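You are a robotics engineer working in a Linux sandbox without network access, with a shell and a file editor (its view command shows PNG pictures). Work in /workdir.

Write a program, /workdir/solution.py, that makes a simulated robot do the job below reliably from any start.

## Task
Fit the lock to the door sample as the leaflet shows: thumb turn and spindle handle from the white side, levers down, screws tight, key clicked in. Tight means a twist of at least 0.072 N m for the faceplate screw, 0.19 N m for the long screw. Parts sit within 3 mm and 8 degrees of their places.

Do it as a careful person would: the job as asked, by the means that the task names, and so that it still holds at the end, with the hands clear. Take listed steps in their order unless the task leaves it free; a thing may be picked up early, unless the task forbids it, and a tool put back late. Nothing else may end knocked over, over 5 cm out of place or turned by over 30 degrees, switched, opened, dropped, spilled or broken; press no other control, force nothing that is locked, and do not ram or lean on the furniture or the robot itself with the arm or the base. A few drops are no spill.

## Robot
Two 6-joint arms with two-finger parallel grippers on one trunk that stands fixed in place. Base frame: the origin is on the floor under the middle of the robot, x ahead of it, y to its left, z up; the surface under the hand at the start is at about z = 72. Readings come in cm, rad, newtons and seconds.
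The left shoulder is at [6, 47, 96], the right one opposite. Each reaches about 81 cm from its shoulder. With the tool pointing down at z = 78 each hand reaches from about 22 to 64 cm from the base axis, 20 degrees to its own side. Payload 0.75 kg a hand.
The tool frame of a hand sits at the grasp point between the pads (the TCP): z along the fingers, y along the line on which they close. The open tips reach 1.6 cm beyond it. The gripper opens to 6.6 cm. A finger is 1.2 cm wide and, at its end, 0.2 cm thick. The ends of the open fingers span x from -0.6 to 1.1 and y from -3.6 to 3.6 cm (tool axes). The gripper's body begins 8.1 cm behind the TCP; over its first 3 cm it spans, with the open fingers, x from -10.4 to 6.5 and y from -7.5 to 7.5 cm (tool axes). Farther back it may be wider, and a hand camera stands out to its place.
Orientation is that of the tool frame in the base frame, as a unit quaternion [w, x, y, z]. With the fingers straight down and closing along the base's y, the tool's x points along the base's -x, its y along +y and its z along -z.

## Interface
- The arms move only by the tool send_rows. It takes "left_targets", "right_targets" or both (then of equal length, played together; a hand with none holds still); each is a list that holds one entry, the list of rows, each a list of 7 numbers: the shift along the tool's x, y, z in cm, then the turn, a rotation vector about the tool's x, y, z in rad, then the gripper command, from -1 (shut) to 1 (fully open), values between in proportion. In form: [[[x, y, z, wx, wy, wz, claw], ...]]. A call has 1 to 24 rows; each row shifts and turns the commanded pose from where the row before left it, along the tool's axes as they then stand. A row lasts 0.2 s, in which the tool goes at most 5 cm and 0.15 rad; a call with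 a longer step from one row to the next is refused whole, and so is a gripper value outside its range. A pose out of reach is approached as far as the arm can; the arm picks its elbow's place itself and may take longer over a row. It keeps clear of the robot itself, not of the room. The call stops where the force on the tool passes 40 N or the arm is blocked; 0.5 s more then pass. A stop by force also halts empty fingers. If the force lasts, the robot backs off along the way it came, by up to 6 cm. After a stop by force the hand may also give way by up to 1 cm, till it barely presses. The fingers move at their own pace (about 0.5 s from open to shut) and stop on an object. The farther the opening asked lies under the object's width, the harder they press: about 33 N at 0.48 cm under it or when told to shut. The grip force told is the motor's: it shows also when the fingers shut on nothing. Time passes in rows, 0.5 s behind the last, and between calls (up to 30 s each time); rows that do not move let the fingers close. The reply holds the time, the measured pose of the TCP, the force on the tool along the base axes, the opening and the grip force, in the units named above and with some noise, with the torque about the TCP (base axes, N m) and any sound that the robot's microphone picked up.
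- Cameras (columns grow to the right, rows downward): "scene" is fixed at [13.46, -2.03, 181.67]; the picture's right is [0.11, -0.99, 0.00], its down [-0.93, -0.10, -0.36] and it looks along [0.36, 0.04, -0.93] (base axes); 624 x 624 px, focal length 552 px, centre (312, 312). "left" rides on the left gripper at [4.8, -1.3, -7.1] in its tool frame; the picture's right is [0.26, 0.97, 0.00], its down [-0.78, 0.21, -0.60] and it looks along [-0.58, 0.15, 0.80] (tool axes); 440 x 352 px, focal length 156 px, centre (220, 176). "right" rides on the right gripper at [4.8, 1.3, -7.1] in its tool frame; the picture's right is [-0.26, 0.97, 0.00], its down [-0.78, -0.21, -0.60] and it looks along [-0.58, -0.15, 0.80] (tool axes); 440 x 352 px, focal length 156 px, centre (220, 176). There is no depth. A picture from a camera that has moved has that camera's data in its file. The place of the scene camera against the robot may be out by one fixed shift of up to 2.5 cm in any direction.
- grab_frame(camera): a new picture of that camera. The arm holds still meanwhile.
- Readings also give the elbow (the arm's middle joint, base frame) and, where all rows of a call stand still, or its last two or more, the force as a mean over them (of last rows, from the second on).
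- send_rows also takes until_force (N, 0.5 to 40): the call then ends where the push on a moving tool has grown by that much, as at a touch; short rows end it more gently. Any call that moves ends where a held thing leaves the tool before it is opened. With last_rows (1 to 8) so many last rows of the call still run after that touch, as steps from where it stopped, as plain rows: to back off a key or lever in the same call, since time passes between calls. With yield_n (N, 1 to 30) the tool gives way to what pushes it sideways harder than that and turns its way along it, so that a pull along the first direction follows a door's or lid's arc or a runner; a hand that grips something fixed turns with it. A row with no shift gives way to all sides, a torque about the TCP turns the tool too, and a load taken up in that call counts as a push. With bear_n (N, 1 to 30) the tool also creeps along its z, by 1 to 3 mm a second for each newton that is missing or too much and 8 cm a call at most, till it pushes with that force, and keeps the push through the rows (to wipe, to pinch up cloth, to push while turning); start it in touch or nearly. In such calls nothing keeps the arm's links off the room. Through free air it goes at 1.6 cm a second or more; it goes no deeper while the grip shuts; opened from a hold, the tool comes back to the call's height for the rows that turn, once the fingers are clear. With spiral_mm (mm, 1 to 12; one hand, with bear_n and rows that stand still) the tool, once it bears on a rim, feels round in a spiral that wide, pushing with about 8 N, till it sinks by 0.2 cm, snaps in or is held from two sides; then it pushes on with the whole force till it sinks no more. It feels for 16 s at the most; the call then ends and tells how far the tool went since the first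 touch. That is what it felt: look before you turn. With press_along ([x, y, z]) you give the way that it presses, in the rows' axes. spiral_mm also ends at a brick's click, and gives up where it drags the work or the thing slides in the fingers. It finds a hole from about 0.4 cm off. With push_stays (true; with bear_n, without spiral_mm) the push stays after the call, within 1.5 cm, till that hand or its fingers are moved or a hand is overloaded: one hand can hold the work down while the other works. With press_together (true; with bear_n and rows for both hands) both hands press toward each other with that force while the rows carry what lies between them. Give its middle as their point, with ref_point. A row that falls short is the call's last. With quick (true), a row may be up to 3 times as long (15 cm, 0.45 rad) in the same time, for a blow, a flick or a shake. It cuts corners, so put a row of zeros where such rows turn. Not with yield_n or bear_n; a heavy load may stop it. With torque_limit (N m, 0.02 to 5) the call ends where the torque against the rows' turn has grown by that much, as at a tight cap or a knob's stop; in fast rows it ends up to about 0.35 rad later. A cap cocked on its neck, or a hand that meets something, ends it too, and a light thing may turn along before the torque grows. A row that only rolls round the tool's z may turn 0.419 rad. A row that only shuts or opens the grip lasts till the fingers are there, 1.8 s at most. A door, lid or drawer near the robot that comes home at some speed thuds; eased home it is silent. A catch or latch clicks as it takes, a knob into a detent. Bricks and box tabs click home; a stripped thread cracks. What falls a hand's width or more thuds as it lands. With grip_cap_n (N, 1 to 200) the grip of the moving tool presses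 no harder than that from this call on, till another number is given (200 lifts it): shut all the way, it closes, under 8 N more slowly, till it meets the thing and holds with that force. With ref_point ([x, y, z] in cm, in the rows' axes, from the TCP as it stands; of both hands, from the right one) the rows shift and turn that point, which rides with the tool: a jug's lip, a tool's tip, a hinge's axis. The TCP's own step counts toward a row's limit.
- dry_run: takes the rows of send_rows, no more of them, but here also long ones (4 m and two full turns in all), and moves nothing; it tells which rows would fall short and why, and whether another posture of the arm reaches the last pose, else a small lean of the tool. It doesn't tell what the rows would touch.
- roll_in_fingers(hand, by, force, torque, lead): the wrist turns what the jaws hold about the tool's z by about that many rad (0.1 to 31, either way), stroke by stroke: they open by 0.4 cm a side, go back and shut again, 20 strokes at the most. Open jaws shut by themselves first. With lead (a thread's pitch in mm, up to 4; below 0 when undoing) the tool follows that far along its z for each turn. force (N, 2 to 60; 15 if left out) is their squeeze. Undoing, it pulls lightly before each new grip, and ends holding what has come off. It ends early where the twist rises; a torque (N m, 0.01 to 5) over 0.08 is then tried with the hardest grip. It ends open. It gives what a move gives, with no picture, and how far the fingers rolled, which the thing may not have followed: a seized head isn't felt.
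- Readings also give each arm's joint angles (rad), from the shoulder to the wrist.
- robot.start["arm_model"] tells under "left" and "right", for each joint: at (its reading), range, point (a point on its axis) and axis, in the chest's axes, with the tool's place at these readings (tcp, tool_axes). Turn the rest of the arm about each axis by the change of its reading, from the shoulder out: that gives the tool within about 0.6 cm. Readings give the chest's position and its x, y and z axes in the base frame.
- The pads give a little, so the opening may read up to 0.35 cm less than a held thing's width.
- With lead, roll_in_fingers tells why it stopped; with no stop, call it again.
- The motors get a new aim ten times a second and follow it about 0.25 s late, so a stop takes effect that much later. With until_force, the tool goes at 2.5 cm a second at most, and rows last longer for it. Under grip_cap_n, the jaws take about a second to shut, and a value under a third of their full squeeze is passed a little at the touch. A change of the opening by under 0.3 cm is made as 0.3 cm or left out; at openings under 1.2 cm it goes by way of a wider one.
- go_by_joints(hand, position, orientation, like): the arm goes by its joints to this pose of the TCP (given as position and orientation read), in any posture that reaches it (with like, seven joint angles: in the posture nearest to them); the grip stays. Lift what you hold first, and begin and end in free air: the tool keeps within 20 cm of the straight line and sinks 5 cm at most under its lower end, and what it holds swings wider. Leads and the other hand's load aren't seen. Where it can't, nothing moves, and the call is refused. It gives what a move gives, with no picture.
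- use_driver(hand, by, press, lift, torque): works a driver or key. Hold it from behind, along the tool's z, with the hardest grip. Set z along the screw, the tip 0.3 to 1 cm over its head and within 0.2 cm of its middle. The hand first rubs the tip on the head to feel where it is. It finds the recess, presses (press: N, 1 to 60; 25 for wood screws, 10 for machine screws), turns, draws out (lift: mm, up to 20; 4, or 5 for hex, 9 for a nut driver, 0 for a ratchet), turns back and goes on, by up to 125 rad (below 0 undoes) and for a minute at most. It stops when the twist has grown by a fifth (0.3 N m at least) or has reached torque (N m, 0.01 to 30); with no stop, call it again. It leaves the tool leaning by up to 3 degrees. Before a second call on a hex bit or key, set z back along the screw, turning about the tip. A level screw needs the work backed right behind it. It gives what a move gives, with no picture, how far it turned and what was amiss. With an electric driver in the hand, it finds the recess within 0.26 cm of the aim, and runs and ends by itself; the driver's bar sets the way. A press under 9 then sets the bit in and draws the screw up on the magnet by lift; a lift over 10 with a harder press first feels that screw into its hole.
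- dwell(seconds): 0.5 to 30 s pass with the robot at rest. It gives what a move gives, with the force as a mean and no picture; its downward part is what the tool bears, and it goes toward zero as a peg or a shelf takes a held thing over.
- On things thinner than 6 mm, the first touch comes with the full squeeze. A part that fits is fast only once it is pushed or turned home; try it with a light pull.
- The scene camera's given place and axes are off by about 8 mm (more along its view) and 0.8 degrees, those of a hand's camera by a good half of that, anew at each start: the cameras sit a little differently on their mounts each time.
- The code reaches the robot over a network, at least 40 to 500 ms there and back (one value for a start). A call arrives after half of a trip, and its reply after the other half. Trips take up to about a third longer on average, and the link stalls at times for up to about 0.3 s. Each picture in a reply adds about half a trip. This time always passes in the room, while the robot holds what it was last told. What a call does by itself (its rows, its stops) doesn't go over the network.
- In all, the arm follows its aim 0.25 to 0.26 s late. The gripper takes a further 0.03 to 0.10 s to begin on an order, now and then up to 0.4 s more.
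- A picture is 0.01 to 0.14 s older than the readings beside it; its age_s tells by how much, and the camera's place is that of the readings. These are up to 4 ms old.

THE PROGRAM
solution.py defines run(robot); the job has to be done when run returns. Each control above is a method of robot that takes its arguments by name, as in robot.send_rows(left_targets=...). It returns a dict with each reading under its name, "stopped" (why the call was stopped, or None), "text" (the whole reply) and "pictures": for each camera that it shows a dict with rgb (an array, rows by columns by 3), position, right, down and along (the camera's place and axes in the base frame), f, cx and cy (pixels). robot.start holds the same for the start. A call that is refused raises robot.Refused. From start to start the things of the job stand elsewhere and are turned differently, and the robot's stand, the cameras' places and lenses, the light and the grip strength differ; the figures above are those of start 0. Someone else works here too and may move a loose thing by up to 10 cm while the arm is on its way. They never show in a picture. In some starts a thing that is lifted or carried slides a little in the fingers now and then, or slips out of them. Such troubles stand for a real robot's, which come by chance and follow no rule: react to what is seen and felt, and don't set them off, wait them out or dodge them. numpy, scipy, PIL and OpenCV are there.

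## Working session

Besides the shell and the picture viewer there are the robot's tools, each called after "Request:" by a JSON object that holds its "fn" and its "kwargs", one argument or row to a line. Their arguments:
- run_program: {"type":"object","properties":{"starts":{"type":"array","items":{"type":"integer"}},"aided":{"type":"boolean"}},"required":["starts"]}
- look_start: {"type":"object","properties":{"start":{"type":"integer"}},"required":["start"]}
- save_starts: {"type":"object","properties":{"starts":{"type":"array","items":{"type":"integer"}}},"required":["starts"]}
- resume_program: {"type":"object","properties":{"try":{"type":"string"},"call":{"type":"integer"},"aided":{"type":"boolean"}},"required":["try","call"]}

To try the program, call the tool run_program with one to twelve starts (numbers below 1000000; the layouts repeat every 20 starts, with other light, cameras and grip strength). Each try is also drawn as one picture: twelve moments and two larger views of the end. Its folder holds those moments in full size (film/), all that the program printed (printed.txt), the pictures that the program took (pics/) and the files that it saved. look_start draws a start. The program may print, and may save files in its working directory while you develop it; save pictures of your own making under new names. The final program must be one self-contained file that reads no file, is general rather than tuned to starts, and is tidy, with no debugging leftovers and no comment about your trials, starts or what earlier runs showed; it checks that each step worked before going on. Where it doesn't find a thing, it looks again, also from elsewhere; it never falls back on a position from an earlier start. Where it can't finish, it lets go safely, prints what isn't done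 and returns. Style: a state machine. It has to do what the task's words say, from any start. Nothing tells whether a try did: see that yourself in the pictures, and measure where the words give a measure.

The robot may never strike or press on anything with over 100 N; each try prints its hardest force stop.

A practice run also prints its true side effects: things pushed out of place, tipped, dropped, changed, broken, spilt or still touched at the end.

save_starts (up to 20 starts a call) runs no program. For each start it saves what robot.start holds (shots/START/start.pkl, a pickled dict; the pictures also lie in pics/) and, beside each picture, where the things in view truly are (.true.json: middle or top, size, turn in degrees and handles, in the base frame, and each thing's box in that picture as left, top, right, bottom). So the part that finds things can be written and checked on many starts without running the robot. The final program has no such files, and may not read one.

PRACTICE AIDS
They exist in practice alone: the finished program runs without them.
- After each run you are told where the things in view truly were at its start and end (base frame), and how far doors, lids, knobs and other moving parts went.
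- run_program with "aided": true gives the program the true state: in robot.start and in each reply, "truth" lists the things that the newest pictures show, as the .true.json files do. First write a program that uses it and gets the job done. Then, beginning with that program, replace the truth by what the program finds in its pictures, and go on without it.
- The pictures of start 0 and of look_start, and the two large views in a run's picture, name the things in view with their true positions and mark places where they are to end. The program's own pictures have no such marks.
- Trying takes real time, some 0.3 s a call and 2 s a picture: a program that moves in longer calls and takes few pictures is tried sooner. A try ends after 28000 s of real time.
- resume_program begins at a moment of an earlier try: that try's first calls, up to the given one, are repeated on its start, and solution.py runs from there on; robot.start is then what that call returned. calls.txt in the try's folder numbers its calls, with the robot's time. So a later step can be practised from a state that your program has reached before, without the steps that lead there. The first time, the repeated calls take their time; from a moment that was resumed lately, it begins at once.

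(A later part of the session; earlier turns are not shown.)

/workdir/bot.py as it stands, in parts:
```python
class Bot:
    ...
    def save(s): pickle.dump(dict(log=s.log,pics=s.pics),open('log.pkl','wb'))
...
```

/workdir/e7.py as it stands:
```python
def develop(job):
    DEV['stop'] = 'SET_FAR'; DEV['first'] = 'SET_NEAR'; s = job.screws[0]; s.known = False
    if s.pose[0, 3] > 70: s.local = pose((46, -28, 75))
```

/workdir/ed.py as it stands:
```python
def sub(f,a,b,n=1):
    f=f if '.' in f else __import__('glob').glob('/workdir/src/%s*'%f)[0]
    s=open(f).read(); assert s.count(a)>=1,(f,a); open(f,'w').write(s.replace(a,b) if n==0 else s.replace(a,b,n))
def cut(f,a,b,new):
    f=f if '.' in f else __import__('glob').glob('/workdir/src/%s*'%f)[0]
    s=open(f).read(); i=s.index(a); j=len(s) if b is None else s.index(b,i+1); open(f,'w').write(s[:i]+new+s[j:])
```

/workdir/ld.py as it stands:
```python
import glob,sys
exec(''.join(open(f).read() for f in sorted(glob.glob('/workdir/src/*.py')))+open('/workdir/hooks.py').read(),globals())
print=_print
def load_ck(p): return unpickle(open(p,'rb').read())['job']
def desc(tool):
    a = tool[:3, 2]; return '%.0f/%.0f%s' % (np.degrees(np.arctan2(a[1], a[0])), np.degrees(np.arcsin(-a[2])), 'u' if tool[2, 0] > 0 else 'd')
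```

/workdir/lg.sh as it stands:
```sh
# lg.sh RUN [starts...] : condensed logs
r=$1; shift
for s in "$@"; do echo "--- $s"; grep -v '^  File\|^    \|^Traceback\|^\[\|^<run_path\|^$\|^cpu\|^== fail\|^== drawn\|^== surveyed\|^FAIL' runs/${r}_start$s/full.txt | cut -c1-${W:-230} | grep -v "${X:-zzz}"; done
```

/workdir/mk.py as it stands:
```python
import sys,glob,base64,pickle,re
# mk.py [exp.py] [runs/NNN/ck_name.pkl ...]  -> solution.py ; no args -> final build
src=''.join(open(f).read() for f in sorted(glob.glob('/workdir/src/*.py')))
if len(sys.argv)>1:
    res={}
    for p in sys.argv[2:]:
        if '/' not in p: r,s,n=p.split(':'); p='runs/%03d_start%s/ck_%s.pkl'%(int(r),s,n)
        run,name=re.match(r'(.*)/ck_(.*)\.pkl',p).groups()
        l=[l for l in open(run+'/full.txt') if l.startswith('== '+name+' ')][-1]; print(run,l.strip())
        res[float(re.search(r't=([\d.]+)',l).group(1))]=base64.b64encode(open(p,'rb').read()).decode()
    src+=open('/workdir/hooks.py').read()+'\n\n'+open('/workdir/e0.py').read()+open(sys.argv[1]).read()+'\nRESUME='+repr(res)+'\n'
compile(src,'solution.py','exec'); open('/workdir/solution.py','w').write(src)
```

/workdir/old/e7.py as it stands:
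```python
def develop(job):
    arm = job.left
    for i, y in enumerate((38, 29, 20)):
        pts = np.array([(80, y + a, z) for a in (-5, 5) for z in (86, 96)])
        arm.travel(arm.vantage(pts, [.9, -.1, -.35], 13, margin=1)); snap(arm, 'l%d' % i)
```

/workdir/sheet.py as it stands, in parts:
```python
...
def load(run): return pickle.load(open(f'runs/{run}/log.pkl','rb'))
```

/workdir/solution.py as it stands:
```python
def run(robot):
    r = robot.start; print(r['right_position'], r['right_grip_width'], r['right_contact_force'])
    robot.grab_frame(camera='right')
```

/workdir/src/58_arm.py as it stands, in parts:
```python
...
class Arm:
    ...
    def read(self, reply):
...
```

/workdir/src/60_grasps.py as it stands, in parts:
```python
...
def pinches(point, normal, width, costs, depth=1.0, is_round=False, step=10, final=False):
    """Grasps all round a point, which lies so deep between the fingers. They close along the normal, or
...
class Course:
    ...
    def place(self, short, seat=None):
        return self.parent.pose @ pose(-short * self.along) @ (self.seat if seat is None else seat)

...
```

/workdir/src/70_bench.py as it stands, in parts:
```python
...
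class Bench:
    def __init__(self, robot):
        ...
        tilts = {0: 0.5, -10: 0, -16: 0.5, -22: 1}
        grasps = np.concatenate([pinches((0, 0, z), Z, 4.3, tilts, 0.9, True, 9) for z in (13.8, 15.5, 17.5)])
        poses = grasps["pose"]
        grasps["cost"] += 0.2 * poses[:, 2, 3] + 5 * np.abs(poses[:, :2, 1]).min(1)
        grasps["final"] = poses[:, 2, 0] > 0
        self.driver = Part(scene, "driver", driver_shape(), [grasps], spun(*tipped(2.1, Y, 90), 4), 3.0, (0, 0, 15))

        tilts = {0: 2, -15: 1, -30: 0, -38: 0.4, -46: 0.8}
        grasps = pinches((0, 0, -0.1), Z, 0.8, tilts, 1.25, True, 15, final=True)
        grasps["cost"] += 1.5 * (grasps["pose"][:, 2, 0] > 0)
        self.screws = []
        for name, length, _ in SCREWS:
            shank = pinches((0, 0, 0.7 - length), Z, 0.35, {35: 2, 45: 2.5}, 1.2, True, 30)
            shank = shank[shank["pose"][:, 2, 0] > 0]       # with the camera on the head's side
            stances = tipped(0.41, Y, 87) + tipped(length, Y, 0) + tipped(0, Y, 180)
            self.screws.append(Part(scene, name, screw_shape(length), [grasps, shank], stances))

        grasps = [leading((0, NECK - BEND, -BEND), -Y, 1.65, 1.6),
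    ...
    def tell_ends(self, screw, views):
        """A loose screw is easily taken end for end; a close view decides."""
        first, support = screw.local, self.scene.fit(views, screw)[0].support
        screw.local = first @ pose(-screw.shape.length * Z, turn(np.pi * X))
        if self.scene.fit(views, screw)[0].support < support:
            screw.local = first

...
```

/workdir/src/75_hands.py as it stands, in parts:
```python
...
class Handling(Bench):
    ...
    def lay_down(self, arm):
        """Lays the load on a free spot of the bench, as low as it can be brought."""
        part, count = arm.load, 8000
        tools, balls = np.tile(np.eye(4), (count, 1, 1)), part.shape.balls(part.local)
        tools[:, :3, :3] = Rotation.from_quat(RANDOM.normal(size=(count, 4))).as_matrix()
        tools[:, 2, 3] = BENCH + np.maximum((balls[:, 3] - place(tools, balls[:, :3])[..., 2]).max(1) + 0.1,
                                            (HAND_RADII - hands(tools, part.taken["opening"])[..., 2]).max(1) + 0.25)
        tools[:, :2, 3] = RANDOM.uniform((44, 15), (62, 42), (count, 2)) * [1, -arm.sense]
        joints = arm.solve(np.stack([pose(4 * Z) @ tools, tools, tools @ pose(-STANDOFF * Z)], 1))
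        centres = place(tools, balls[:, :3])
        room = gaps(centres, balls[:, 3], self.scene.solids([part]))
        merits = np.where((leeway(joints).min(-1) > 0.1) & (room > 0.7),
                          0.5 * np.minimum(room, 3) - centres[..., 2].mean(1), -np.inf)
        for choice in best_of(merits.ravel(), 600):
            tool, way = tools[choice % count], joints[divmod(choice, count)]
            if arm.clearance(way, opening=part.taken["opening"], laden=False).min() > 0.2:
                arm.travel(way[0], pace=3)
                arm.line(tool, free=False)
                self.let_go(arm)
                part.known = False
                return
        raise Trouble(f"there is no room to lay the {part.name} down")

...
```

Request:
{"fn": "resume_program", "kwargs": {
  "try": "109_start149",
  "call": 287
}}

```text
start 149: the program ran to its end; ended at 686 s after 42 calls; force stops 0; side effects: none; picture: runs/126_start149/film.png
truly, at the start (base frame, cm): mortise lock middle [53.4, 19.5, 77.5], turned -100.0 degrees; lock cylinder middle [57.4, 38.4, 74.5], turned -123.0 degrees; spindle handle middle [40.6, 34.6, 72.9], turned -32.0 degrees; socket handle middle [44.9, -19.2, 72.9], turned 33.0 degrees; door key middle [59.3, -14.9, 74.4], turned -119.0 degrees; faceplate screw middle [48.2, -33.7, 76.8], turned -104.0 degrees; faceplate screw middle [47.3, -37.6, 76.8], turned -104.0 degrees; long screw middle [46.3, -41.5, 75.4], turned -104.0 degrees; door sample middle [52.0, 0.0, 81.2], turned -90.0 degrees; lock holder middle [53.4, 19.5, 74.0], turned -100.0 degrees; key rest middle [59.2, -15.0, 73.0], turned -119.0 degrees; screw stand middle [47.3, -37.6, 74.2], turned -104.0 degrees; electric cross screwdriver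 middle [65.7, -34.1, 87.9], turned -88.0 degrees; way bar (green end pushed in: it drives in; red: o middle [65.2, -34.1, 82.8], slid to 0.5 (shut -0.5, open 0.5)
truly, at the end (base frame, cm): mortise lock middle [49.6, 0.1, 87.7], turned -90.0 degrees; lock cylinder middle [57.4, 38.4, 74.5], turned -123.0 degrees; spindle handle middle [40.6, 34.6, 72.9], turned -32.0 degrees; socket handle middle [44.9, -19.2, 72.9], turned 33.0 degrees; door key middle [59.3, -14.9, 74.4], turned -119.0 degrees; faceplate screw middle [39.4, 0.1, 90.2], turned -120.0 degrees; faceplate screw middle [47.3, -37.6, 76.8], turned -104.0 degrees; long screw middle [46.3, -41.5, 75.4], turned -104.0 degrees; door sample middle [49.5, 0.1, 81.2], turned -90.0 degrees; lock holder middle [53.4, 19.5, 74.0], turned -100.0 degrees; key rest middle [59.2, -15.0, 73.0], turned -119.0 degrees; cylinder rest middle [58.3, 37.8, 73.0], turned -56.0 degrees; screw stand middle [47.3, -37.6, 74.2], turned -104.0 degrees
truly, parts that move: way bar (green end pushed in: it drives in; red: o slides from -5 (shut) to 5 (open) mm: 5 at the start, 5 to 5 on the way, 5 at the end; electric cross screwdriver shaft turns from 0 (shut) to 360 (open) degrees: -0 at the start, -0 to -0 on the way, -0 at the end
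```

```bash
cd /workdir && X="heard: click\|door sample 0.00\|^Could" W=260 bash lg.sh 125 153 | head -20; cat > t_z.py <<'E'
exec(open('ld.py').read())
P=pickle.load(open('runs/125_start153/fits.pkl','rb'))
for e in P:
    if 'screw' in e['name']: print(e['n'], '%.2f'%e['support'], e['pose'][:3,3].round(2), e['pose'][:3,2].round(2), desc(e['tool']), place(e['tool'],np.array([.35,0,1.6])).round(2))
E
python3 t_z.py
```

```text
--- 153
 noted near screw [ 43.5 -25.5  72. ] -78
 took r near screw w0.24 12/36d q[ 0.7  0.7  2.3  0.6 -0.8 -0.1]
 TROUBLE c414 the hands find no way to turn the near screw round < hand_over fetch set_screw
 noted near screw [ 59.1 -38.2  72.4] -49
  fit8 c451 r near screw 0.69/45 [-0.13 0.06 -0.03 | -0.2 -0.2 -3.0] chi 0.6 SHIFT(0.60)
  [457] stopped in row 1 (right hand): the force on the tool passed its limit at 49 N (the readings are from after the stop); the commanded pose is now the measured one
 TROUBLE c458 stopped in row 1 (right hand): the force on the tool passed its limit at 49 N (the readings are from after the stop); the commanded pose is now the measured one < send grip clasp take pick fetch set_screw
  fit11 c475 r near screw 0.86/27 [0.71 0.01 0.02 | -0.3 -0.1 1.4] chi 0.8 SHIFT(0.77)
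 TROUBLE c475 the hands find no way to take the near screw < first_grasp pick fetch set_screw
  fit15 c492 r near screw 0.68/41 [-0.24 0.17 -0.08 | 0.1 -0.4 -3.5] chi 0.8 SHIFT(0.60)
  fit16 c494 r near screw 0.63/46 [-0.10 0.28 -0.06 | -0.0 0.2 1.6] chi 0.5 SHIFT(0.50)
 TROUBLE c500 the fingers missed the near screw < clasp take pick fetch set_screw
 TROUBLE c517 the hands find no way to take the near screw < first_grasp pick fetch set_screw
 TROUBLE c530 the hands find no way to take the near screw < first_grasp pick fetch set_screw
  fit25 c543 r near screw 0.63/58 [-0.13 -0.10 -0.01 | 0.2 -0.0 -3.5] chi 0.7 SHIFT(0.55)
 TROUBLE c543 the hands find no way to take the near screw < first_grasp pick fetch set_screw
Not done: set the near faceplate screw; set the far faceplate screw; tighten the far faceplate screw; tighten the near faceplate screw; put the driver back; put the cylinder in from the white side; set the long screw; tighten the long screw; put the driver bac
== END  call 557  t=1324.1  cpu 17
0 0.88 [ 43.62 -25.43  71.98] [-0.    0.01 -1.  ] 41/69d [ 44.79 -24.61  74.46]
1 0.89 [ 43.62 -25.39  71.92] [-0.01 -0.   -1.  ] 12/35d [ 41.39 -25.76  75.53]
2 0.84 [ 43.6  -25.41  71.95] [-0.02 -0.01 -1.  ] 12/35d [ 42.7  -25.43  74.62]
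3 0.77 [ 43.54 -25.4   74.04] [-0.02  0.   -1.  ] 12/36d [ 43.86 -25.31  75.5 ]
6 0.75 [ 59.14 -38.25  72.39] [ 0.61 -0.79  0.03] 28/55d [ 57.35 -37.31  77.57]
7 0.63 [ 59.14 -38.37  72.4 ] [ 0.58 -0.81  0.07] -52/53u [ 57.06 -35.41  74.63]
8 0.69 [ 59.02 -38.23  72.37] [ 0.54 -0.84  0.07] -53/51u [ 57.58 -36.06  73.33]
11 0.86 [ 59.74 -38.22  72.41] [ 0.56 -0.82  0.08] 10/65d [ 56.8  -38.66  74.69]
14 0.58 [ 58.32 -36.2   72.2 ] [-0.58  0.81 -0.07] 4/62d [ 59.05 -40.51  74.97]
15 0.68 [ 58.11 -36.05  72.14] [-0.53  0.85 -0.07] -54/56u [ 57.07 -34.69  74.75]
16 0.63 [ 58.19 -35.97  72.19] [-0.59  0.8  -0.08] -54/56u [ 57.76 -35.39  73.31]
19 0.66 [ 59.64 -38.14  72.29] [ 0.59 -0.81  0.07] 22/62d [ 59.82 -40.37  75.31]
22 0.70 [ 59.79 -38.17  72.46] [ 0.59 -0.81  0.07] -17/57d [ 57.42 -40.84  76.22]
25 0.63 [ 59.52 -38.12  72.38] [ 0.54 -0.84  0.06] 5/70d [ 57.58 -42.98  74.56]
```

```bash
cd /workdir && python3 - <<'E'
from ed import *
sub('70','''        grasps = pinches((0, 0, -0.1), Z, 0.8, tilts, 1.25, True, 15, final=True)
''','''        grasps = np.concatenate([pinches((0, 0, -0.1), Z, 0.8, costs, depth, True, 15, final=True)
                                 for costs, depth in ((tilts, 1.25), ({-20: 4, -30: 4}, 1.45))])
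''')
sub('75','''0.5 * np.minimum(room, 3) - centres[..., 2].mean(1), -np.inf)''','''0.4 * np.minimum(room, 3) + 0.1 * np.minimum(room, 8) - centres[..., 2].mean(1), -np.inf)''')
E
python3 mk.py e7.py 121:153:END 109:153:END 109:149:END
```

```text
runs/121_start153 == END  call 380  t=875.7  cpu 15
runs/109_start153 == END  call 339  t=757.4  cpu 38
runs/109_start149 == END  call 287  t=602.2  cpu 38
```

Request:
{"fn": "resume_program", "kwargs": {
  "try": "121_start153",
  "call": 380
}}

```text
start 153: the program ran to its end; ended at 1302 s after 190 calls; force stops 2, the hardest at 52 N; side effects: none; picture: runs/127_start153/film.png
truly, at the start (base frame, cm): mortise lock middle [55.0, 16.9, 77.5], turned -77.0 degrees; lock cylinder middle [58.9, 38.3, 74.5], turned 167.0 degrees; spindle handle middle [39.2, 31.4, 72.9], turned -8.0 degrees; socket handle middle [52.8, -22.2, 72.9], turned -16.0 degrees; door key middle [70.2, -19.8, 74.4], turned -86.0 degrees; long screw middle [46.1, -41.9, 75.4], turned -104.0 degrees; door sample middle [57.0, -5.0, 81.2], turned -90.0 degrees; lock holder middle [55.0, 16.9, 74.0], turned -77.0 degrees
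truly, at the end (base frame, cm): mortise lock middle [54.2, -5.1, 87.7], turned -90.0 degrees; lock cylinder middle [58.9, 38.3, 74.5], turned 167.0 degrees; spindle handle middle [39.2, 31.4, 72.9], turned -8.0 degrees; socket handle middle [52.8, -22.2, 72.9], turned -16.0 degrees; door key middle [70.2, -19.8, 74.4], turned -86.0 degrees; faceplate screw middle [44.0, -5.1, 90.2], turned 3.0 degrees; long screw middle [46.1, -41.9, 75.4], turned -104.0 degrees; door sample middle [54.1, -5.0, 81.2], turned -90.0 degrees; lock holder middle [55.0, 17.0, 74.0], turned -76.0 degrees; screw stand middle [47.0, -38.0, 74.2], turned -104.0 degrees; key rest middle [70.2, -20.0, 73.0], turned -86.0 degrees; electric cross screwdriver middle [64.8, -35.8, 87.9], turned -71.0 degrees; way bar (green end pushed in: it drives in; red: o middle [64.4, -36.0, 82.8], slid to 0.5 (shut -0.5, open 0.5); electric cross screwdriver shaft middle [64.9, -35.8, 77.5], turned to -0.0 degrees (shut 0.0, open 360.0); tool block middle [64.9, -35.8, 75.5], turned -71.0 degrees; cylinder rest middle [58.6, 37.2, 73.0], turned -126.0 degrees
truly, parts that move: electric cross screwdriver shaft turns from 0 (shut) to 360 (open) degrees: -0 at the start, -0 to -0 on the way, -0 at the end; way bar (green end pushed in: it drives in; red: o slides from -5 (shut) to 5 (open) mm: 5 at the start, 5 to 5 on the way, 5 at the end
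c411 Could not set the near faceplate screw: the hands find no way to turn the near screw round
c456 Could not set the near faceplate screw: stopped in row 1 (right hand): the force on the tool passed its limit at 52 N (the reading
c484 Could not set the near faceplate screw: the fingers missed the near screw
c514 Could not set the near faceplate screw: stopped in row 1 (right hand): the force on the tool passed its limit at 52 N (the reading
```

```bash
cd /workdir && X="heard: click\|door sample 0.00\|^Could" W=130 bash lg.sh 127 153 | head -20; sed -i 's/125_/127_/' t_z.py; python3 t_z.py; cat > solution.py <<'E'
def run(robot):
    r = robot.start; print(r['right_position'], r['right_grip_width'], r['right_contact_force'])
    robot.grab_frame(camera='right')
    r = robot.send_rows(right_targets=[[[0,0,0,0,0,0,-1]]*2], grip_cap_n=7); print(r['right_position'], r['right_grip_width'], r['right_contact_force'], r['stopped'])
    robot.grab_frame(camera='right')
    r = robot.send_rows(right_targets=[[[0,0,0,0,0,0,-1]]*2], grip_cap_n=200); print(r['right_position'], r['right_grip_width'], r['right_contact_force'], r['stopped'])
    robot.grab_frame(camera='right')
E
```

```text
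--- 153
 noted near screw [ 43.5 -25.5  72. ] 78
 took r near screw w0.24 -11/36d q[ 0.9  0.7  2.1  1.3 -0.8 -0.4]
  fit3 c404 r near screw 0.83/13 [0.23 0.36 0.07 | 6.5 -2.5 0.4] chi 1.8 SHIFT(0.74)
 TROUBLE c411 the hands find no way to turn the near screw round < hand_over fetch set_screw
 noted near screw [ 55.9 -39.6  72.4] 60
  [455] stopped in row 1 (right hand): the force on the tool passed its limit at 52 N (the readings are from after the stop); the 
 TROUBLE c456 stopped in row 1 (right hand): the force on the tool passed its limit at 52 N (the readings are from after the stop)
  fit11 c473 r near screw 0.56/66 [0.11 -0.29 0.00 | 0.8 -0.1 -6.3] chi 1.4 SHIFT(0.45)
 TROUBLE c484 the fingers missed the near screw < clasp take pick fetch set_screw
  fit16 c501 r near screw 0.60/54 [0.26 0.04 0.02 | -1.5 -1.7 13.0] chi 2.6 SHIFT(0.41)
  [513] stopped in row 1 (right hand): the force on the tool passed its limit at 52 N (the readings are from after the stop); the 
 TROUBLE c514 stopped in row 1 (right hand): the force on the tool passed its limit at 52 N (the readings are from after the stop)
 took r near screw w0.77 31/86d q[ 0.2  0.8  1.4  0.   0.9 -1.1]
  fit24 c544 r near screw 0.62/39 [0.22 0.49 0.03 | 0.0 -0.4 4.0] chi 1.8 SHIFT(0.54)
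 enter [ 0.08 -0.09 -0.32] [ 0.1  -0.05  0.18] 43/5d
 enter [-0.02  0.02 -0.46] [ 0.07 -0.    0.37] 43/4d
 haul left -0.05
0 0.71 [ 43.35 -25.52  72.19] [-0.02 -0.01 -1.  ] 86/57d [ 41.34 -20.06  75.17]
1 0.91 [ 43.41 -25.34  71.99] [-0.02 -0.   -1.  ] -13/37d [ 40.76 -25.23  75.71]
2 0.86 [ 43.4  -25.47  72.03] [-0.02 -0.   -1.  ] -13/36d [ 42.54 -25.04  74.71]
3 0.83 [ 43.76 -24.93  74.24] [ 0.04  0.12 -0.99] -11/35d [ 44.   -25.02  75.59]
6 0.63 [ 54.88 -41.55  72.25] [-0.51 -0.86 -0.05] 22/59d [ 58.56 -41.7   75.5 ]
7 0.67 [ 54.8  -41.47  72.31] [-0.5  -0.86 -0.07] 59/57u [ 54.23 -42.96  74.93]
8 0.60 [ 54.81 -41.49  72.27] [-0.5  -0.86 -0.06] 60/56u [ 54.47 -42.06  73.44]
11 0.56 [ 54.94 -41.81  72.28] [-0.59 -0.8  -0.08] -56/68d [ 53.99 -46.91  74.46]
12 0.59 [ 54.93 -41.85  72.24] [-0.59 -0.8  -0.08] 54/71u [ 54.15 -42.75  75.08]
13 0.55 [ 54.92 -41.84  72.24] [-0.6  -0.8  -0.07] 56/71u [ 54.7  -42.2   73.53]
16 0.60 [ 55.19 -41.79  72.27] [-0.41 -0.91 -0.06] -5/64d [ 56.58 -38.45  74.39]
17 0.60 [ 55.14 -41.76  72.27] [-0.41 -0.91 -0.06] 64/57u [ 54.2  -43.21  74.75]
18 0.56 [ 55.19 -41.77  72.25] [-0.41 -0.91 -0.06] 62/56u [ 55.05 -42.64  73.6 ]
21 0.64 [ 56.2  -39.24  72.43] [0.4  0.91 0.05] 28/61d [ 57.2  -38.59  74.31]
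22 0.51 [ 56.12 -39.39  72.39] [0.4  0.91 0.05] 18/86d [ 56.08 -39.62  75.63]
23 0.54 [ 56.14 -39.41  72.39] [0.4  0.92 0.05] 26/86d [ 56.34 -39.35  73.92]
24 0.62 [ 56.16 -38.96  74.  ] [0.33 0.94 0.05] 33/87d [ 56.02 -39.32  73.78]
29 0.79 [44.06 -5.11 94.57] [-0.1  -0.03  1.  ] 41/-1d [44.33 -4.87 94.6 ]
30 0.79 [44.03 -5.11 94.58] [-0.1  -0.03  0.99] -63/37d [47.53 -0.15 89.87]
35 0.85 [44.44 -4.98 93.91] [-0.01  0.    1.  ] 42/4d [44.71 -4.74 93.89]
36 0.85 [44.45 -4.97 93.91] [-0.01  0.    1.  ] -63/37d [47.55 -0.15 89.87]
41 0.87 [44.45 -5.18 93.86] [0.   0.01 1.  ] 43/5d [44.73 -4.95 93.8 ]
42 0.87 [44.46 -5.18 93.86] [0.   0.01 1.  ] -63/37d [47.55 -0.15 89.87]
45 0.58 [44.46 -5.15 91.37] [-0.01  0.01  1.  ] 43/4d [42.17 -7.31 91.87]
46 0.58 [44.45 -5.15 91.36] [-0.01  0.01  1.  ] -63/37d [47.53 -0.16 89.87]
```

Request:
{"fn": "resume_program", "kwargs": {
  "try": "127_start153",
  "call": 454
}}

```text
start 153: the program ran to its end; ended at 1071 s after 5 calls; force stops 1, the hardest at 50 N; side effects: none; picture: runs/128_start153/film.png
truly, at the start (base frame, cm): mortise lock middle [55.0, 16.9, 77.5], turned -77.0 degrees; lock cylinder middle [58.9, 38.3, 74.5], turned 167.0 degrees; spindle handle middle [39.2, 31.4, 72.9], turned -8.0 degrees; socket handle middle [52.8, -22.2, 72.9], turned -16.0 degrees; door key middle [70.2, -19.8, 74.4], turned -86.0 degrees; long screw middle [46.1, -41.9, 75.4], turned -104.0 degrees; door sample middle [57.0, -5.0, 81.2], turned -90.0 degrees; lock holder middle [55.0, 16.9, 74.0], turned -77.0 degrees
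truly, at the end (base frame, cm): mortise lock middle [54.2, -5.1, 87.7], turned -90.0 degrees; lock cylinder middle [58.9, 38.3, 74.5], turned 167.0 degrees; spindle handle middle [39.2, 31.4, 72.9], turned -8.0 degrees; socket handle middle [52.8, -22.2, 72.9], turned -16.0 degrees; door key middle [70.2, -19.8, 74.4], turned -86.0 degrees; faceplate screw middle [55.4, -40.2, 72.3], turned -29.0 degrees; faceplate screw middle [47.0, -38.0, 76.8], turned -104.0 degrees; long screw middle [46.1, -41.9, 75.4], turned -104.0 degrees; screw stand middle [47.0, -38.0, 74.2], turned -104.0 degrees; tool block middle [64.9, -35.8, 75.5], turned -71.0 degrees; way bar (green end pushed in: it drives in; red: o middle [64.4, -36.0, 82.8], slid to 0.5 (shut -0.5, open 0.5); electric cross screwdriver middle [64.8, -35.8, 87.9], turned -71.0 degrees; key rest middle [70.2, -20.0, 73.0], turned -86.0 degrees; door sample middle [54.1, -5.0, 81.2], turned -90.0 degrees; tape measure middle [92.0, -32.0, 75.3], turned -70.0 degrees; cylinder rest middle [58.6, 37.2, 73.0], turned -126.0 degrees
truly, parts that move: electric cross screwdriver shaft turns from 0 (shut) to 360 (open) degrees: -0 at the start, -0 to -0 on the way, -0 at the end; way bar (green end pushed in: it drives in; red: o slides from -5 (shut) to 5 (open) mm: 5 at the start, 5 to 5 on the way, 5 at the end
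[54.29, -42.15, 73.55] 2.16 [-18.5, -5.7, 27.2]
[54.29, -42.15, 73.55] 2.16 [-17.9, -6.0, 27.9] None
[54.29, -42.13, 73.62] 1.74 [0.1, -0.3, -0.1] stopped in row 1 (right hand): the force on the tool passed its limit at 50 N (the readings are from after the stop); the commanded pose is now the measured one
```

```bash
cd /workdir && python3 - <<'E'
from ed import *
sub('70','''.support < support:
''','''.support < support + 0.15:
''')
sub('70','''"""A loose screw is easily taken end for end; a close view decides."""''','''"""A loose screw is easily taken end for end; it is turned round if a close view clearly shows it so."""''')
E
python3 mk.py && python3 t_u.py; awk 'length>120{print FILENAME": "FNR}' src/*; cp -r src old/src_129; wc -l solution.py; head -40 solution.py; grep -n "open(\|truth\|pickle" solution.py; df -h /workdir | tail -1; free -g | head -2
```

```text
def run
arg own_effect self
arg stir self
arg bear self
2731 solution.py
"""Fits a mortise lock to a door sample with two arms.

The hand cameras fit edge models of the things, from which one Kalman filter learns both where the
things are and how far the arms' readings are off. A state machine, at the end of the file, goes
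through the steps of the leaflet; each step checks its result, and trouble leads to a new attempt.
"""
import re
from contextlib import contextmanager, suppress
from enum import Enum
from functools import cached_property

import cv2
import numpy as np
from scipy.sparse.csgraph import dijkstra
from scipy.spatial.distance import cdist
from scipy.spatial.transform import Rotation
from scipy.special import erfcx

# ----------------------------------------------------------------------------
# Geometry. Lengths are in cm, poses are 4 x 4 matrices.
# ----------------------------------------------------------------------------

X, Y, Z = np.eye(3)
DEG = np.pi / 180
BENCH, BENCH_EDGE = 72.0, 31.0      # the z of its top, and the x at which it begins
RANDOM = np.random.default_rng(0)


def unit(v):
    v = np.asarray(v, float)
    return v / np.maximum(np.linalg.norm(v, axis=-1, keepdims=True), 1e-9)


def turn(vector):
    """The rotation matrix of a rotation vector."""
    return cv2.Rodrigues(np.array(vector, float))[0]


def turn_vector(matrix):
    return Rotation.from_matrix(matrix).as_rotvec()
/dev/vda        252G   12G   70G  15% /
               total        used        free      shared  buff/cache   available
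Mem:               3           0           3           0           0           3
```

Request:
{"fn": "run_program", "kwargs": {
  "starts": [319,314,308,305,300,301,302]
}}

```text
start 319: the program ran to its end; ended at 1438 s after 841 calls; force stops 0; side effects: none; picture: runs/129_start319/film.png
truly, at the start (base frame, cm): mortise lock middle [58.2, 24.6, 77.5], turned -121.0 degrees; lock cylinder middle [60.5, 45.1, 74.5], turned -123.0 degrees; spindle handle middle [46.4, 43.5, 72.9], turned 21.0 degrees; socket handle middle [42.2, -17.9, 72.9], turned 17.0 degrees; door key middle [53.0, -16.1, 74.4], turned -60.0 degrees; faceplate screw middle [45.6, -29.1, 76.8], turned -105.0 degrees; faceplate screw middle [44.6, -33.0, 76.8], turned -105.0 degrees; long screw middle [43.5, -36.9, 75.4], turned -105.0 degrees; door sample middle [57.0, 5.0, 81.2], turned -90.0 degrees; lock holder middle [58.2, 24.6, 74.0], turned -121.0 degrees; electric cross screwdriver middle [58.1, -32.7, 87.9], turned -56.0 degrees
truly, at the end (base frame, cm): mortise lock middle [55.0, 5.2, 87.7], turned -89.0 degrees; lock cylinder middle [51.0, 6.8, 85.4], turned -91.0 degrees; spindle handle middle [58.5, 7.1, 80.5], turned -90.0 degrees; socket handle middle [58.5, -0.5, 80.5], turned -35.0 degrees; door key middle [51.6, 2.0, 85.5], turned -165.0 degrees; faceplate screw middle [45.0, 5.0, 89.7], turned 148.0 degrees; faceplate screw middle [65.2, 5.4, 89.7], turned -175.0 degrees; long screw middle [49.8, 5.1, 88.0], turned 144.0 degrees; electric cross screwdriver middle [58.1, -32.7, 87.9], turned -38.0 degrees; way bar (green end pushed in: it drives in; red: o middle [57.9, -33.0, 82.8], slid to 0.5 (shut -0.5, open 0.5); screw stand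 middle [44.6, -33.0, 74.2], turned -105.0 degrees; electric cross screwdriver shaft middle [58.3, -32.5, 77.5], turned to -6893.3 degrees (shut 0.0, open 360.0); tool block middle [58.3, -32.5, 75.5], turned -56.0 degrees; lock holder middle [58.1, 24.6, 74.0], turned -121.0 degrees
truly, parts that move: way bar (green end pushed in: it drives in; red: o slides from -5 (shut) to 5 (open) mm: 5 at the start, 5 to 5 on the way, 5 at the end; electric cross screwdriver shaft turns from 0 (shut) to 360 (open) degrees: -0 at the start, -6893.3 to -0 on the way, -6893.3 at the end
The lock is fitted.

start 314: the program ran to its end; ended at 1582 s after 830 calls; force stops 0; side effects: none; picture: runs/129_start314/film.png
truly, at the start (base frame, cm): mortise lock middle [55.6, 22.2, 77.5], turned -115.0 degrees; lock cylinder middle [61.2, 42.2, 74.5], turned -165.0 degrees; spindle handle middle [46.6, 36.2, 72.9], turned 0.0 degrees; socket handle middle [48.8, -11.3, 72.9], turned -32.0 degrees; door key middle [66.3, -13.1, 74.4], turned -54.0 degrees; faceplate screw middle [39.8, -28.0, 76.8], turned -63.0 degrees; faceplate screw middle [41.6, -31.6, 76.8], turned -63.0 degrees; long screw middle [43.4, -35.2, 75.4], turned -63.0 degrees; electric cross screwdriver middle [57.0, -30.8, 87.9], turned -126.0 degrees; screw stand middle [41.6, -31.6, 74.2], turned -63.0 degrees; way bar (green end pushed in: it drives in; red: o middle [56.6, -30.6, 82.8], slid to 0.5 (shut -0.5, open 0.5); door sample middle [57.0, 5.0, 81.2], turned -90.0 degrees; tool block middle [57.1, -30.9, 75.5], turned -126.0 degrees; key rest middle [66.4, -13.2, 73.0], turned -54.0 degrees
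truly, at the end (base frame, cm): mortise lock middle [54.9, 5.5, 87.7], turned -91.0 degrees; lock cylinder middle [51.0, 7.2, 85.4], turned -93.0 degrees; spindle handle middle [58.5, 7.3, 80.5], turned -98.0 degrees; socket handle middle [58.3, -0.3, 80.5], turned -4.0 degrees; door key middle [51.4, 2.4, 85.5], turned -167.0 degrees; faceplate screw middle [44.9, 5.6, 89.7], turned -119.0 degrees; faceplate screw middle [65.1, 5.3, 89.7], turned 89.0 degrees; long screw middle [49.7, 5.6, 88.0], turned 9.0 degrees; electric cross screwdriver middle [56.9, -31.0, 87.9], turned -127.0 degrees; screw stand middle [41.6, -31.6, 74.2], turned -63.0 degrees; tool block middle [57.2, -31.0, 75.5], turned -126.0 degrees; lock holder middle [55.6, 22.2, 74.0], turned -115.0 degrees; cylinder rest middle [61.4, 41.2, 73.0], turned -98.0 degrees
truly, parts that move: way bar (green end pushed in: it drives in; red: o slides from -5 (shut) to 5 (open) mm: 5 at the start, 5 to 5 on the way, 5 at the end; electric cross screwdriver shaft turns from 0 (shut) to 360 (open) degrees: -0 at the start, -6855.7 to -0 on the way, -6855.6 at the end
Could not snap the socket handle on: the socket handle is not where it was
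The lock is fitted.

start 308: the program ran to its end; ended at 1755 s after 873 calls; force stops 0; side effects: none; picture: runs/129_start308/film.png
truly, at the start (base frame, cm): mortise lock middle [60.7, 16.6, 77.5], turned -74.0 degrees; lock cylinder middle [67.3, 31.0, 74.5], turned -149.0 degrees; spindle handle middle [46.4, 33.2, 72.9], turned -20.0 degrees; socket handle middle [49.7, -28.2, 72.9], turned 20.0 degrees; door key middle [55.2, -18.8, 74.4], turned -80.0 degrees; lock holder middle [60.7, 16.6, 74.0], turned -74.0 degrees; door sample middle [57.0, -5.0, 81.2], turned -90.0 degrees; key rest middle [55.3, -18.9, 73.0], turned -80.0 degrees; cylinder rest middle [67.9, 30.1, 73.0], turned -82.0 degrees
truly, at the end (base frame, cm): mortise lock middle [55.1, -4.4, 87.7], turned -87.0 degrees; lock cylinder middle [51.0, -2.9, 85.4], turned -89.0 degrees; spindle handle middle [58.4, -2.2, 80.5], turned -86.0 degrees; socket handle middle [58.9, -9.9, 80.5], turned 69.0 degrees; door key middle [51.7, -7.8, 85.5], turned -167.0 degrees; faceplate screw middle [44.9, -4.8, 89.7], turned -130.0 degrees; faceplate screw middle [65.1, -3.9, 89.7], turned -129.0 degrees; long screw middle [49.9, -4.6, 88.0], turned -90.0 degrees; screw stand middle [53.7, -41.4, 74.2], turned -103.0 degrees; electric cross screwdriver middle [70.3, -37.1, 87.9], turned -108.0 degrees; way bar (green end pushed in: it drives in; red: o middle [69.9, -37.0, 82.8], slid to 0.5 (shut -0.5, open 0.5)
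truly, parts that move: way bar (green end pushed in: it drives in; red: o slides from -5 (shut) to 5 (open) mm: 5 at the start, 5 to 5 on the way, 5 at the end; electric cross screwdriver shaft turns from 0 (shut) to 360 (open) degrees: -0 at the start, -6847.8 to -0 on the way, -6847.8 at the end
Could not put the lock into its mortise: the lock does not go in
The lock is fitted.

start 305: the program ran to its end; ended at 1465 s after 777 calls; force stops 0; side effects: none; picture: runs/129_start305/film.png
truly, at the start (base frame, cm): mortise lock middle [54.8, 26.2, 77.5], turned -106.0 degrees; lock cylinder middle [55.3, 42.5, 74.5], turned -175.0 degrees; spindle handle middle [39.7, 40.7, 72.9], turned -7.0 degrees; socket handle middle [52.7, -14.6, 72.9], turned 21.0 degrees; door key middle [67.0, -17.1, 74.4], turned -93.0 degrees; faceplate screw middle [44.6, -28.0, 76.8], turned -104.0 degrees; faceplate screw middle [43.7, -31.9, 76.8], turned -104.0 degrees; long screw middle [42.7, -35.8, 75.4], turned -104.0 degrees; electric cross screwdriver middle [57.4, -27.1, 87.9], turned -79.0 degrees; door sample middle [57.0, 5.0, 81.2], turned -90.0 degrees; way bar (green end pushed in: it drives in; red: o middle [57.0, -27.2, 82.8], slid to 0.5 (shut -0.5, open 0.5); screw stand middle [43.7, -31.9, 74.2], turned -104.0 degrees
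truly, at the end (base frame, cm): mortise lock middle [55.0, 5.0, 87.7], turned -89.0 degrees; lock cylinder middle [51.1, 6.6, 85.4], turned -91.0 degrees; spindle handle middle [58.5, 6.9, 80.5], turned -96.0 degrees; socket handle middle [58.6, -0.8, 80.5], turned -3.0 degrees; door key middle [51.5, 1.7, 85.5], turned -158.0 degrees; faceplate screw middle [45.0, 4.8, 89.7], turned -99.0 degrees; faceplate screw middle [65.2, 5.0, 89.7], turned 129.0 degrees; long screw middle [49.8, 4.9, 88.0], turned -69.0 degrees; screw stand middle [43.6, -31.9, 74.2], turned -104.0 degrees; cylinder rest middle [55.4, 41.4, 73.0], turned -108.0 degrees; tool block middle [57.7, -27.0, 75.5], turned -79.0 degrees; lock holder middle [54.8, 26.2, 74.0], turned -106.0 degrees
truly, parts that move: way bar (green end pushed in: it drives in; red: o slides from -5 (shut) to 5 (open) mm: 5 at the start, 5 to 5 on the way, 5 at the end; electric cross screwdriver shaft turns from 0 (shut) to 360 (open) degrees: -0 at the start, -6846.4 to -0 on the way, -6846.4 at the end
The lock is fitted.

start 300: the program ran to its end; ended at 1304 s after 769 calls; force stops 0; side effects: none; picture: runs/129_start300/film.png
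truly, at the start (base frame, cm): mortise lock middle [51.9, 18.2, 77.5], turned -72.0 degrees; lock cylinder middle [58.0, 41.4, 74.5], turned -154.0 degrees; spindle handle middle [43.4, 37.2, 72.9], turned 12.0 degrees; socket handle middle [35.9, -19.5, 72.9], turned 26.0 degrees; door key middle [68.4, -18.6, 74.4], turned -98.0 degrees; door sample middle [52.0, 0.0, 81.2], turned -90.0 degrees; lock holder middle [51.9, 18.2, 74.0], turned -72.0 degrees; screw stand middle [49.0, -37.5, 74.2], turned -57.0 degrees; electric cross screwdriver middle [68.3, -35.5, 87.9], turned -77.0 degrees
truly, at the end (base frame, cm): mortise lock middle [49.9, -0.2, 87.7], turned -90.0 degrees; lock cylinder middle [45.9, 1.5, 85.4], turned -92.0 degrees; spindle handle middle [53.4, 1.8, 80.5], turned -89.0 degrees; socket handle middle [53.2, -5.9, 80.5], turned -144.0 degrees; door key middle [46.4, -3.4, 85.5], turned -159.0 degrees; faceplate screw middle [39.7, -0.2, 89.7], turned -143.0 degrees; long screw middle [44.7, -0.2, 88.0], turned -90.0 degrees; screw stand middle [49.0, -37.5, 74.2], turned -56.0 degrees; electric cross screwdriver middle [68.4, -35.5, 87.9], turned -94.0 degrees; way bar (green end pushed in: it drives in; red: o middle [67.9, -35.5, 82.8], slid to 0.5 (shut -0.5, open 0.5); cylinder rest middle [58.5, 40.4, 73.0], turned -87.0 degrees; lock holder middle [51.8, 18.2, 74.0], turned -72.0 degrees
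truly, parts that move: way bar (green end pushed in: it drives in; red: o slides from -5 (shut) to 5 (open) mm: 5 at the start, 5 to 5 on the way, 5 at the end; electric cross screwdriver shaft turns from 0 (shut) to 360 (open) degrees: -0 at the start, -6845.3 to -0 on the way, -6845.3 at the end
The lock is fitted.

start 301: the program ran to its end; ended at 1194 s after 720 calls; force stops 0; side effects: none; picture: runs/129_start301/film.png
truly, at the start (base frame, cm): mortise lock middle [51.2, 12.8, 77.5], turned -69.0 degrees; lock cylinder middle [49.5, 31.5, 74.5], turned -153.0 degrees; spindle handle middle [37.1, 30.6, 72.9], turned -2.0 degrees; socket handle middle [35.1, -19.9, 72.9], turned 4.0 degrees; door key middle [50.5, -25.0, 74.4], turned -93.0 degrees; faceplate screw middle [47.1, -31.7, 76.8], turned -81.0 degrees; faceplate screw middle [47.7, -35.7, 76.8], turned -81.0 degrees; long screw middle [48.3, -39.7, 75.4], turned -81.0 degrees; electric cross screwdriver middle [59.7, -37.1, 87.9], turned -76.0 degrees; door sample middle [52.0, -5.0, 81.2], turned -90.0 degrees; way bar (green end pushed in: it drives in; red: o middle [59.2, -37.2, 82.8], slid to 0.5 (shut -0.5, open 0.5); key rest middle [50.5, -25.2, 73.0], turned -93.0 degrees; screw stand middle [47.7, -35.7, 74.2], turned -81.0 degrees; lock holder middle [51.2, 12.8, 74.0], turned -69.0 degrees; electric cross screwdriver shaft middle [59.7, -37.0, 77.5], turned to -0.0 degrees (shut 0.0, open 360.0); cylinder rest middle [50.0, 30.6, 73.0], turned -86.0 degrees
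truly, at the end (base frame, cm): mortise lock middle [49.9, -4.9, 87.7], turned -89.0 degrees; lock cylinder middle [46.0, -3.5, 85.4], turned -91.0 degrees; spindle handle middle [53.4, -2.9, 80.5], turned -59.0 degrees; socket handle middle [53.5, -10.6, 80.5], turned -180.0 degrees; door key middle [46.4, -8.3, 85.5], turned -168.0 degrees; faceplate screw middle [39.9, -5.1, 89.7], turned -161.0 degrees; faceplate screw middle [60.1, -4.8, 89.7], turned 168.0 degrees; long screw middle [44.7, -5.0, 88.0], turned 151.0 degrees; electric cross screwdriver middle [59.7, -37.2, 87.9], turned -58.0 degrees; way bar (green end pushed in: it drives in; red: o middle [59.4, -37.3, 82.8], slid to 0.5 (shut -0.5, open 0.5); screw stand middle [48.0, -36.0, 74.2], turned -83.0 degrees; cylinder rest middle [50.0, 30.6, 73.0], turned -86.0 degrees; electric cross screwdriver shaft middle [59.9, -37.0, 77.5], turned to -7024.6 degrees (shut 0.0, open 360.0); tool block middle [59.9, -36.9, 75.5], turned -76.0 degrees; key rest middle [50.5, -25.3, 73.0], turned -93.0 degrees
truly, parts that move: way bar (green end pushed in: it drives in; red: o slides from -5 (shut) to 5 (open) mm: 5 at the start, 5 to 5 on the way, 5 at the end; electric cross screwdriver shaft turns from 0 (shut) to 360 (open) degrees: -0 at the start, -7024.6 to -0 on the way, -7024.6 at the end
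The lock is fitted.

start 302: the program ran to its end; ended at 1436 s after 822 calls; force stops 0; side effects: none; picture: runs/129_start302/film.png
truly, at the start (base frame, cm): mortise lock middle [48.0, 20.5, 77.5], turned -108.0 degrees; lock cylinder middle [66.7, 45.1, 74.5], turned -172.0 degrees; spindle handle middle [46.3, 42.5, 72.9], turned 5.0 degrees; socket handle middle [40.4, -14.0, 72.9], turned -10.0 degrees; door key middle [64.3, -18.7, 74.4], turned -83.0 degrees; electric cross screwdriver middle [57.9, -33.7, 87.9], turned -68.0 degrees; screw stand middle [42.4, -33.1, 74.2], turned -82.0 degrees; door sample middle [57.0, 5.0, 81.2], turned -90.0 degrees; way bar (green end pushed in: it drives in; red: o middle [57.5, -33.9, 82.8], slid to 0.5 (shut -0.5, open 0.5); lock holder middle [48.0, 20.5, 74.0], turned -108.0 degrees; electric cross screwdriver shaft middle [58.0, -33.7, 77.5], turned to -0.0 degrees (shut 0.0, open 360.0); tool block middle [58.0, -33.6, 75.5], turned -68.0 degrees
truly, at the end (base frame, cm): mortise lock middle [55.0, 5.1, 87.7], turned -90.0 degrees; lock cylinder middle [51.0, 6.8, 85.4], turned -92.0 degrees; spindle handle middle [58.5, 7.0, 80.5], turned -88.0 degrees; socket handle middle [58.4, -0.6, 80.5], turned 178.0 degrees; door key middle [51.4, 2.0, 85.5], turned -157.0 degrees; faceplate screw middle [44.8, 5.1, 89.7], turned -132.0 degrees; faceplate screw middle [65.0, 5.1, 89.7], turned 90.0 degrees; long screw middle [49.8, 5.2, 88.0], turned -170.0 degrees; electric cross screwdriver middle [57.9, -33.9, 87.9], turned -50.0 degrees; way bar (green end pushed in: it drives in; red: o middle [57.6, -34.1, 82.8], slid to 0.5 (shut -0.5, open 0.5); screw stand middle [42.4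, -33.1, 74.2], turned -82.0 degrees; electric cross screwdriver shaft middle [58.1, -33.6, 77.5], turned to -6926.0 degrees (shut 0.0, open 360.0); tool block middle [58.1, -33.5, 75.5], turned -68.0 degrees; lock holder middle [48.0, 20.5, 74.0], turned -108.0 degrees
truly, parts that move: way bar (green end pushed in: it drives in; red: o slides from -5 (shut) to 5 (open) mm: 5 at the start, 5 to 5 on the way, 5 at the end; electric cross screwdriver shaft turns from 0 (shut) to 360 (open) degrees: -0 at the start, -6926.1 to -0 on the way, -6926 at the end
The lock is fitted.
```

```bash
cd /workdir && ls runs | tail -12 && wc -l solution.py && md5sum solution.py && ls runs/129_start300 runs/129_start300/film
```

```text
124_start153
125_start153
126_start149
127_start153
128_start153
129_start300
129_start301
129_start302
129_start305
129_start308
129_start314
129_start319
2731 solution.py
3c84490e6785a824fe92d0939805d453  solution.py
runs/129_start300:
calls.txt
film
film.png
pics
printed.txt
solution.py

runs/129_start300/film:
00_0s.png
01_36s.png
02_86s.png
03_141s.png
04_200s.png
05_287s.png
06_462s.png
07_639s.png
08_795s.png
09_935s.png
10_1154s.png
11_1304s.png
```

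View /workdir/runs/129_start300/film.png

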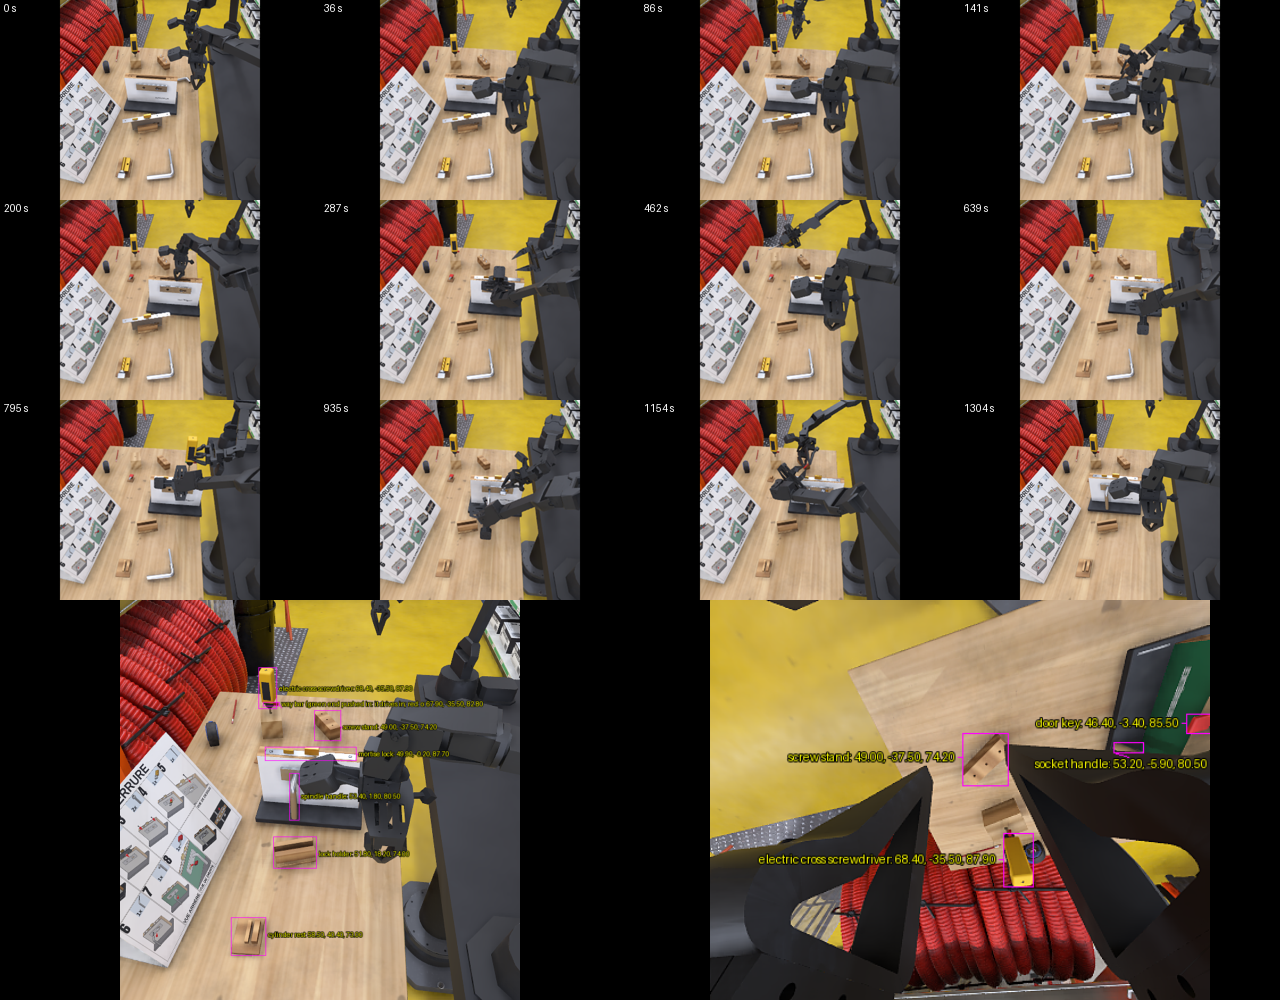

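```bash
cd /workdir && cat runs/129_start300/printed.txt; cmp runs/129_start300/solution.py solution.py && echo same
```

```text
The lock is fitted.
same
```

```bash
cd /workdir && cat > v_end.py <<'E'
import sys,glob
from PIL import Image
run=sys.argv[1]
ds=sorted(glob.glob(f'runs/{run}_start*'))
ims=[]
for d in ds:
    f=sorted(glob.glob(d+'/film/*.png'))
    if not f: print('none',d); continue
    im=Image.open(f[-1]).convert('RGB'); print(d,f[-1],im.size); ims.append(im)
w,h=ims[0].size
cols=4
S=Image.new('RGB',(w*cols,h*((len(ims)+cols-1)//cols)))
for i,im in enumerate(ims): S.paste(im,((i%cols)*w,(i//cols)*h))
S.save('v/a.png'); print(S.size)
E
python3 v_end.py 129
```

```text
runs/129_start300 runs/129_start300/film/11_1304s.png (640, 400)
runs/129_start301 runs/129_start301/film/11_1194s.png (640, 400)
runs/129_start302 runs/129_start302/film/11_1436s.png (640, 400)
runs/129_start305 runs/129_start305/film/11_1465s.png (640, 400)
runs/129_start308 runs/129_start308/film/11_1755s.png (640, 400)
runs/129_start314 runs/129_start314/film/11_1582s.png (640, 400)
runs/129_start319 runs/129_start319/film/11_1438s.png (640, 400)
(2560, 800)
```

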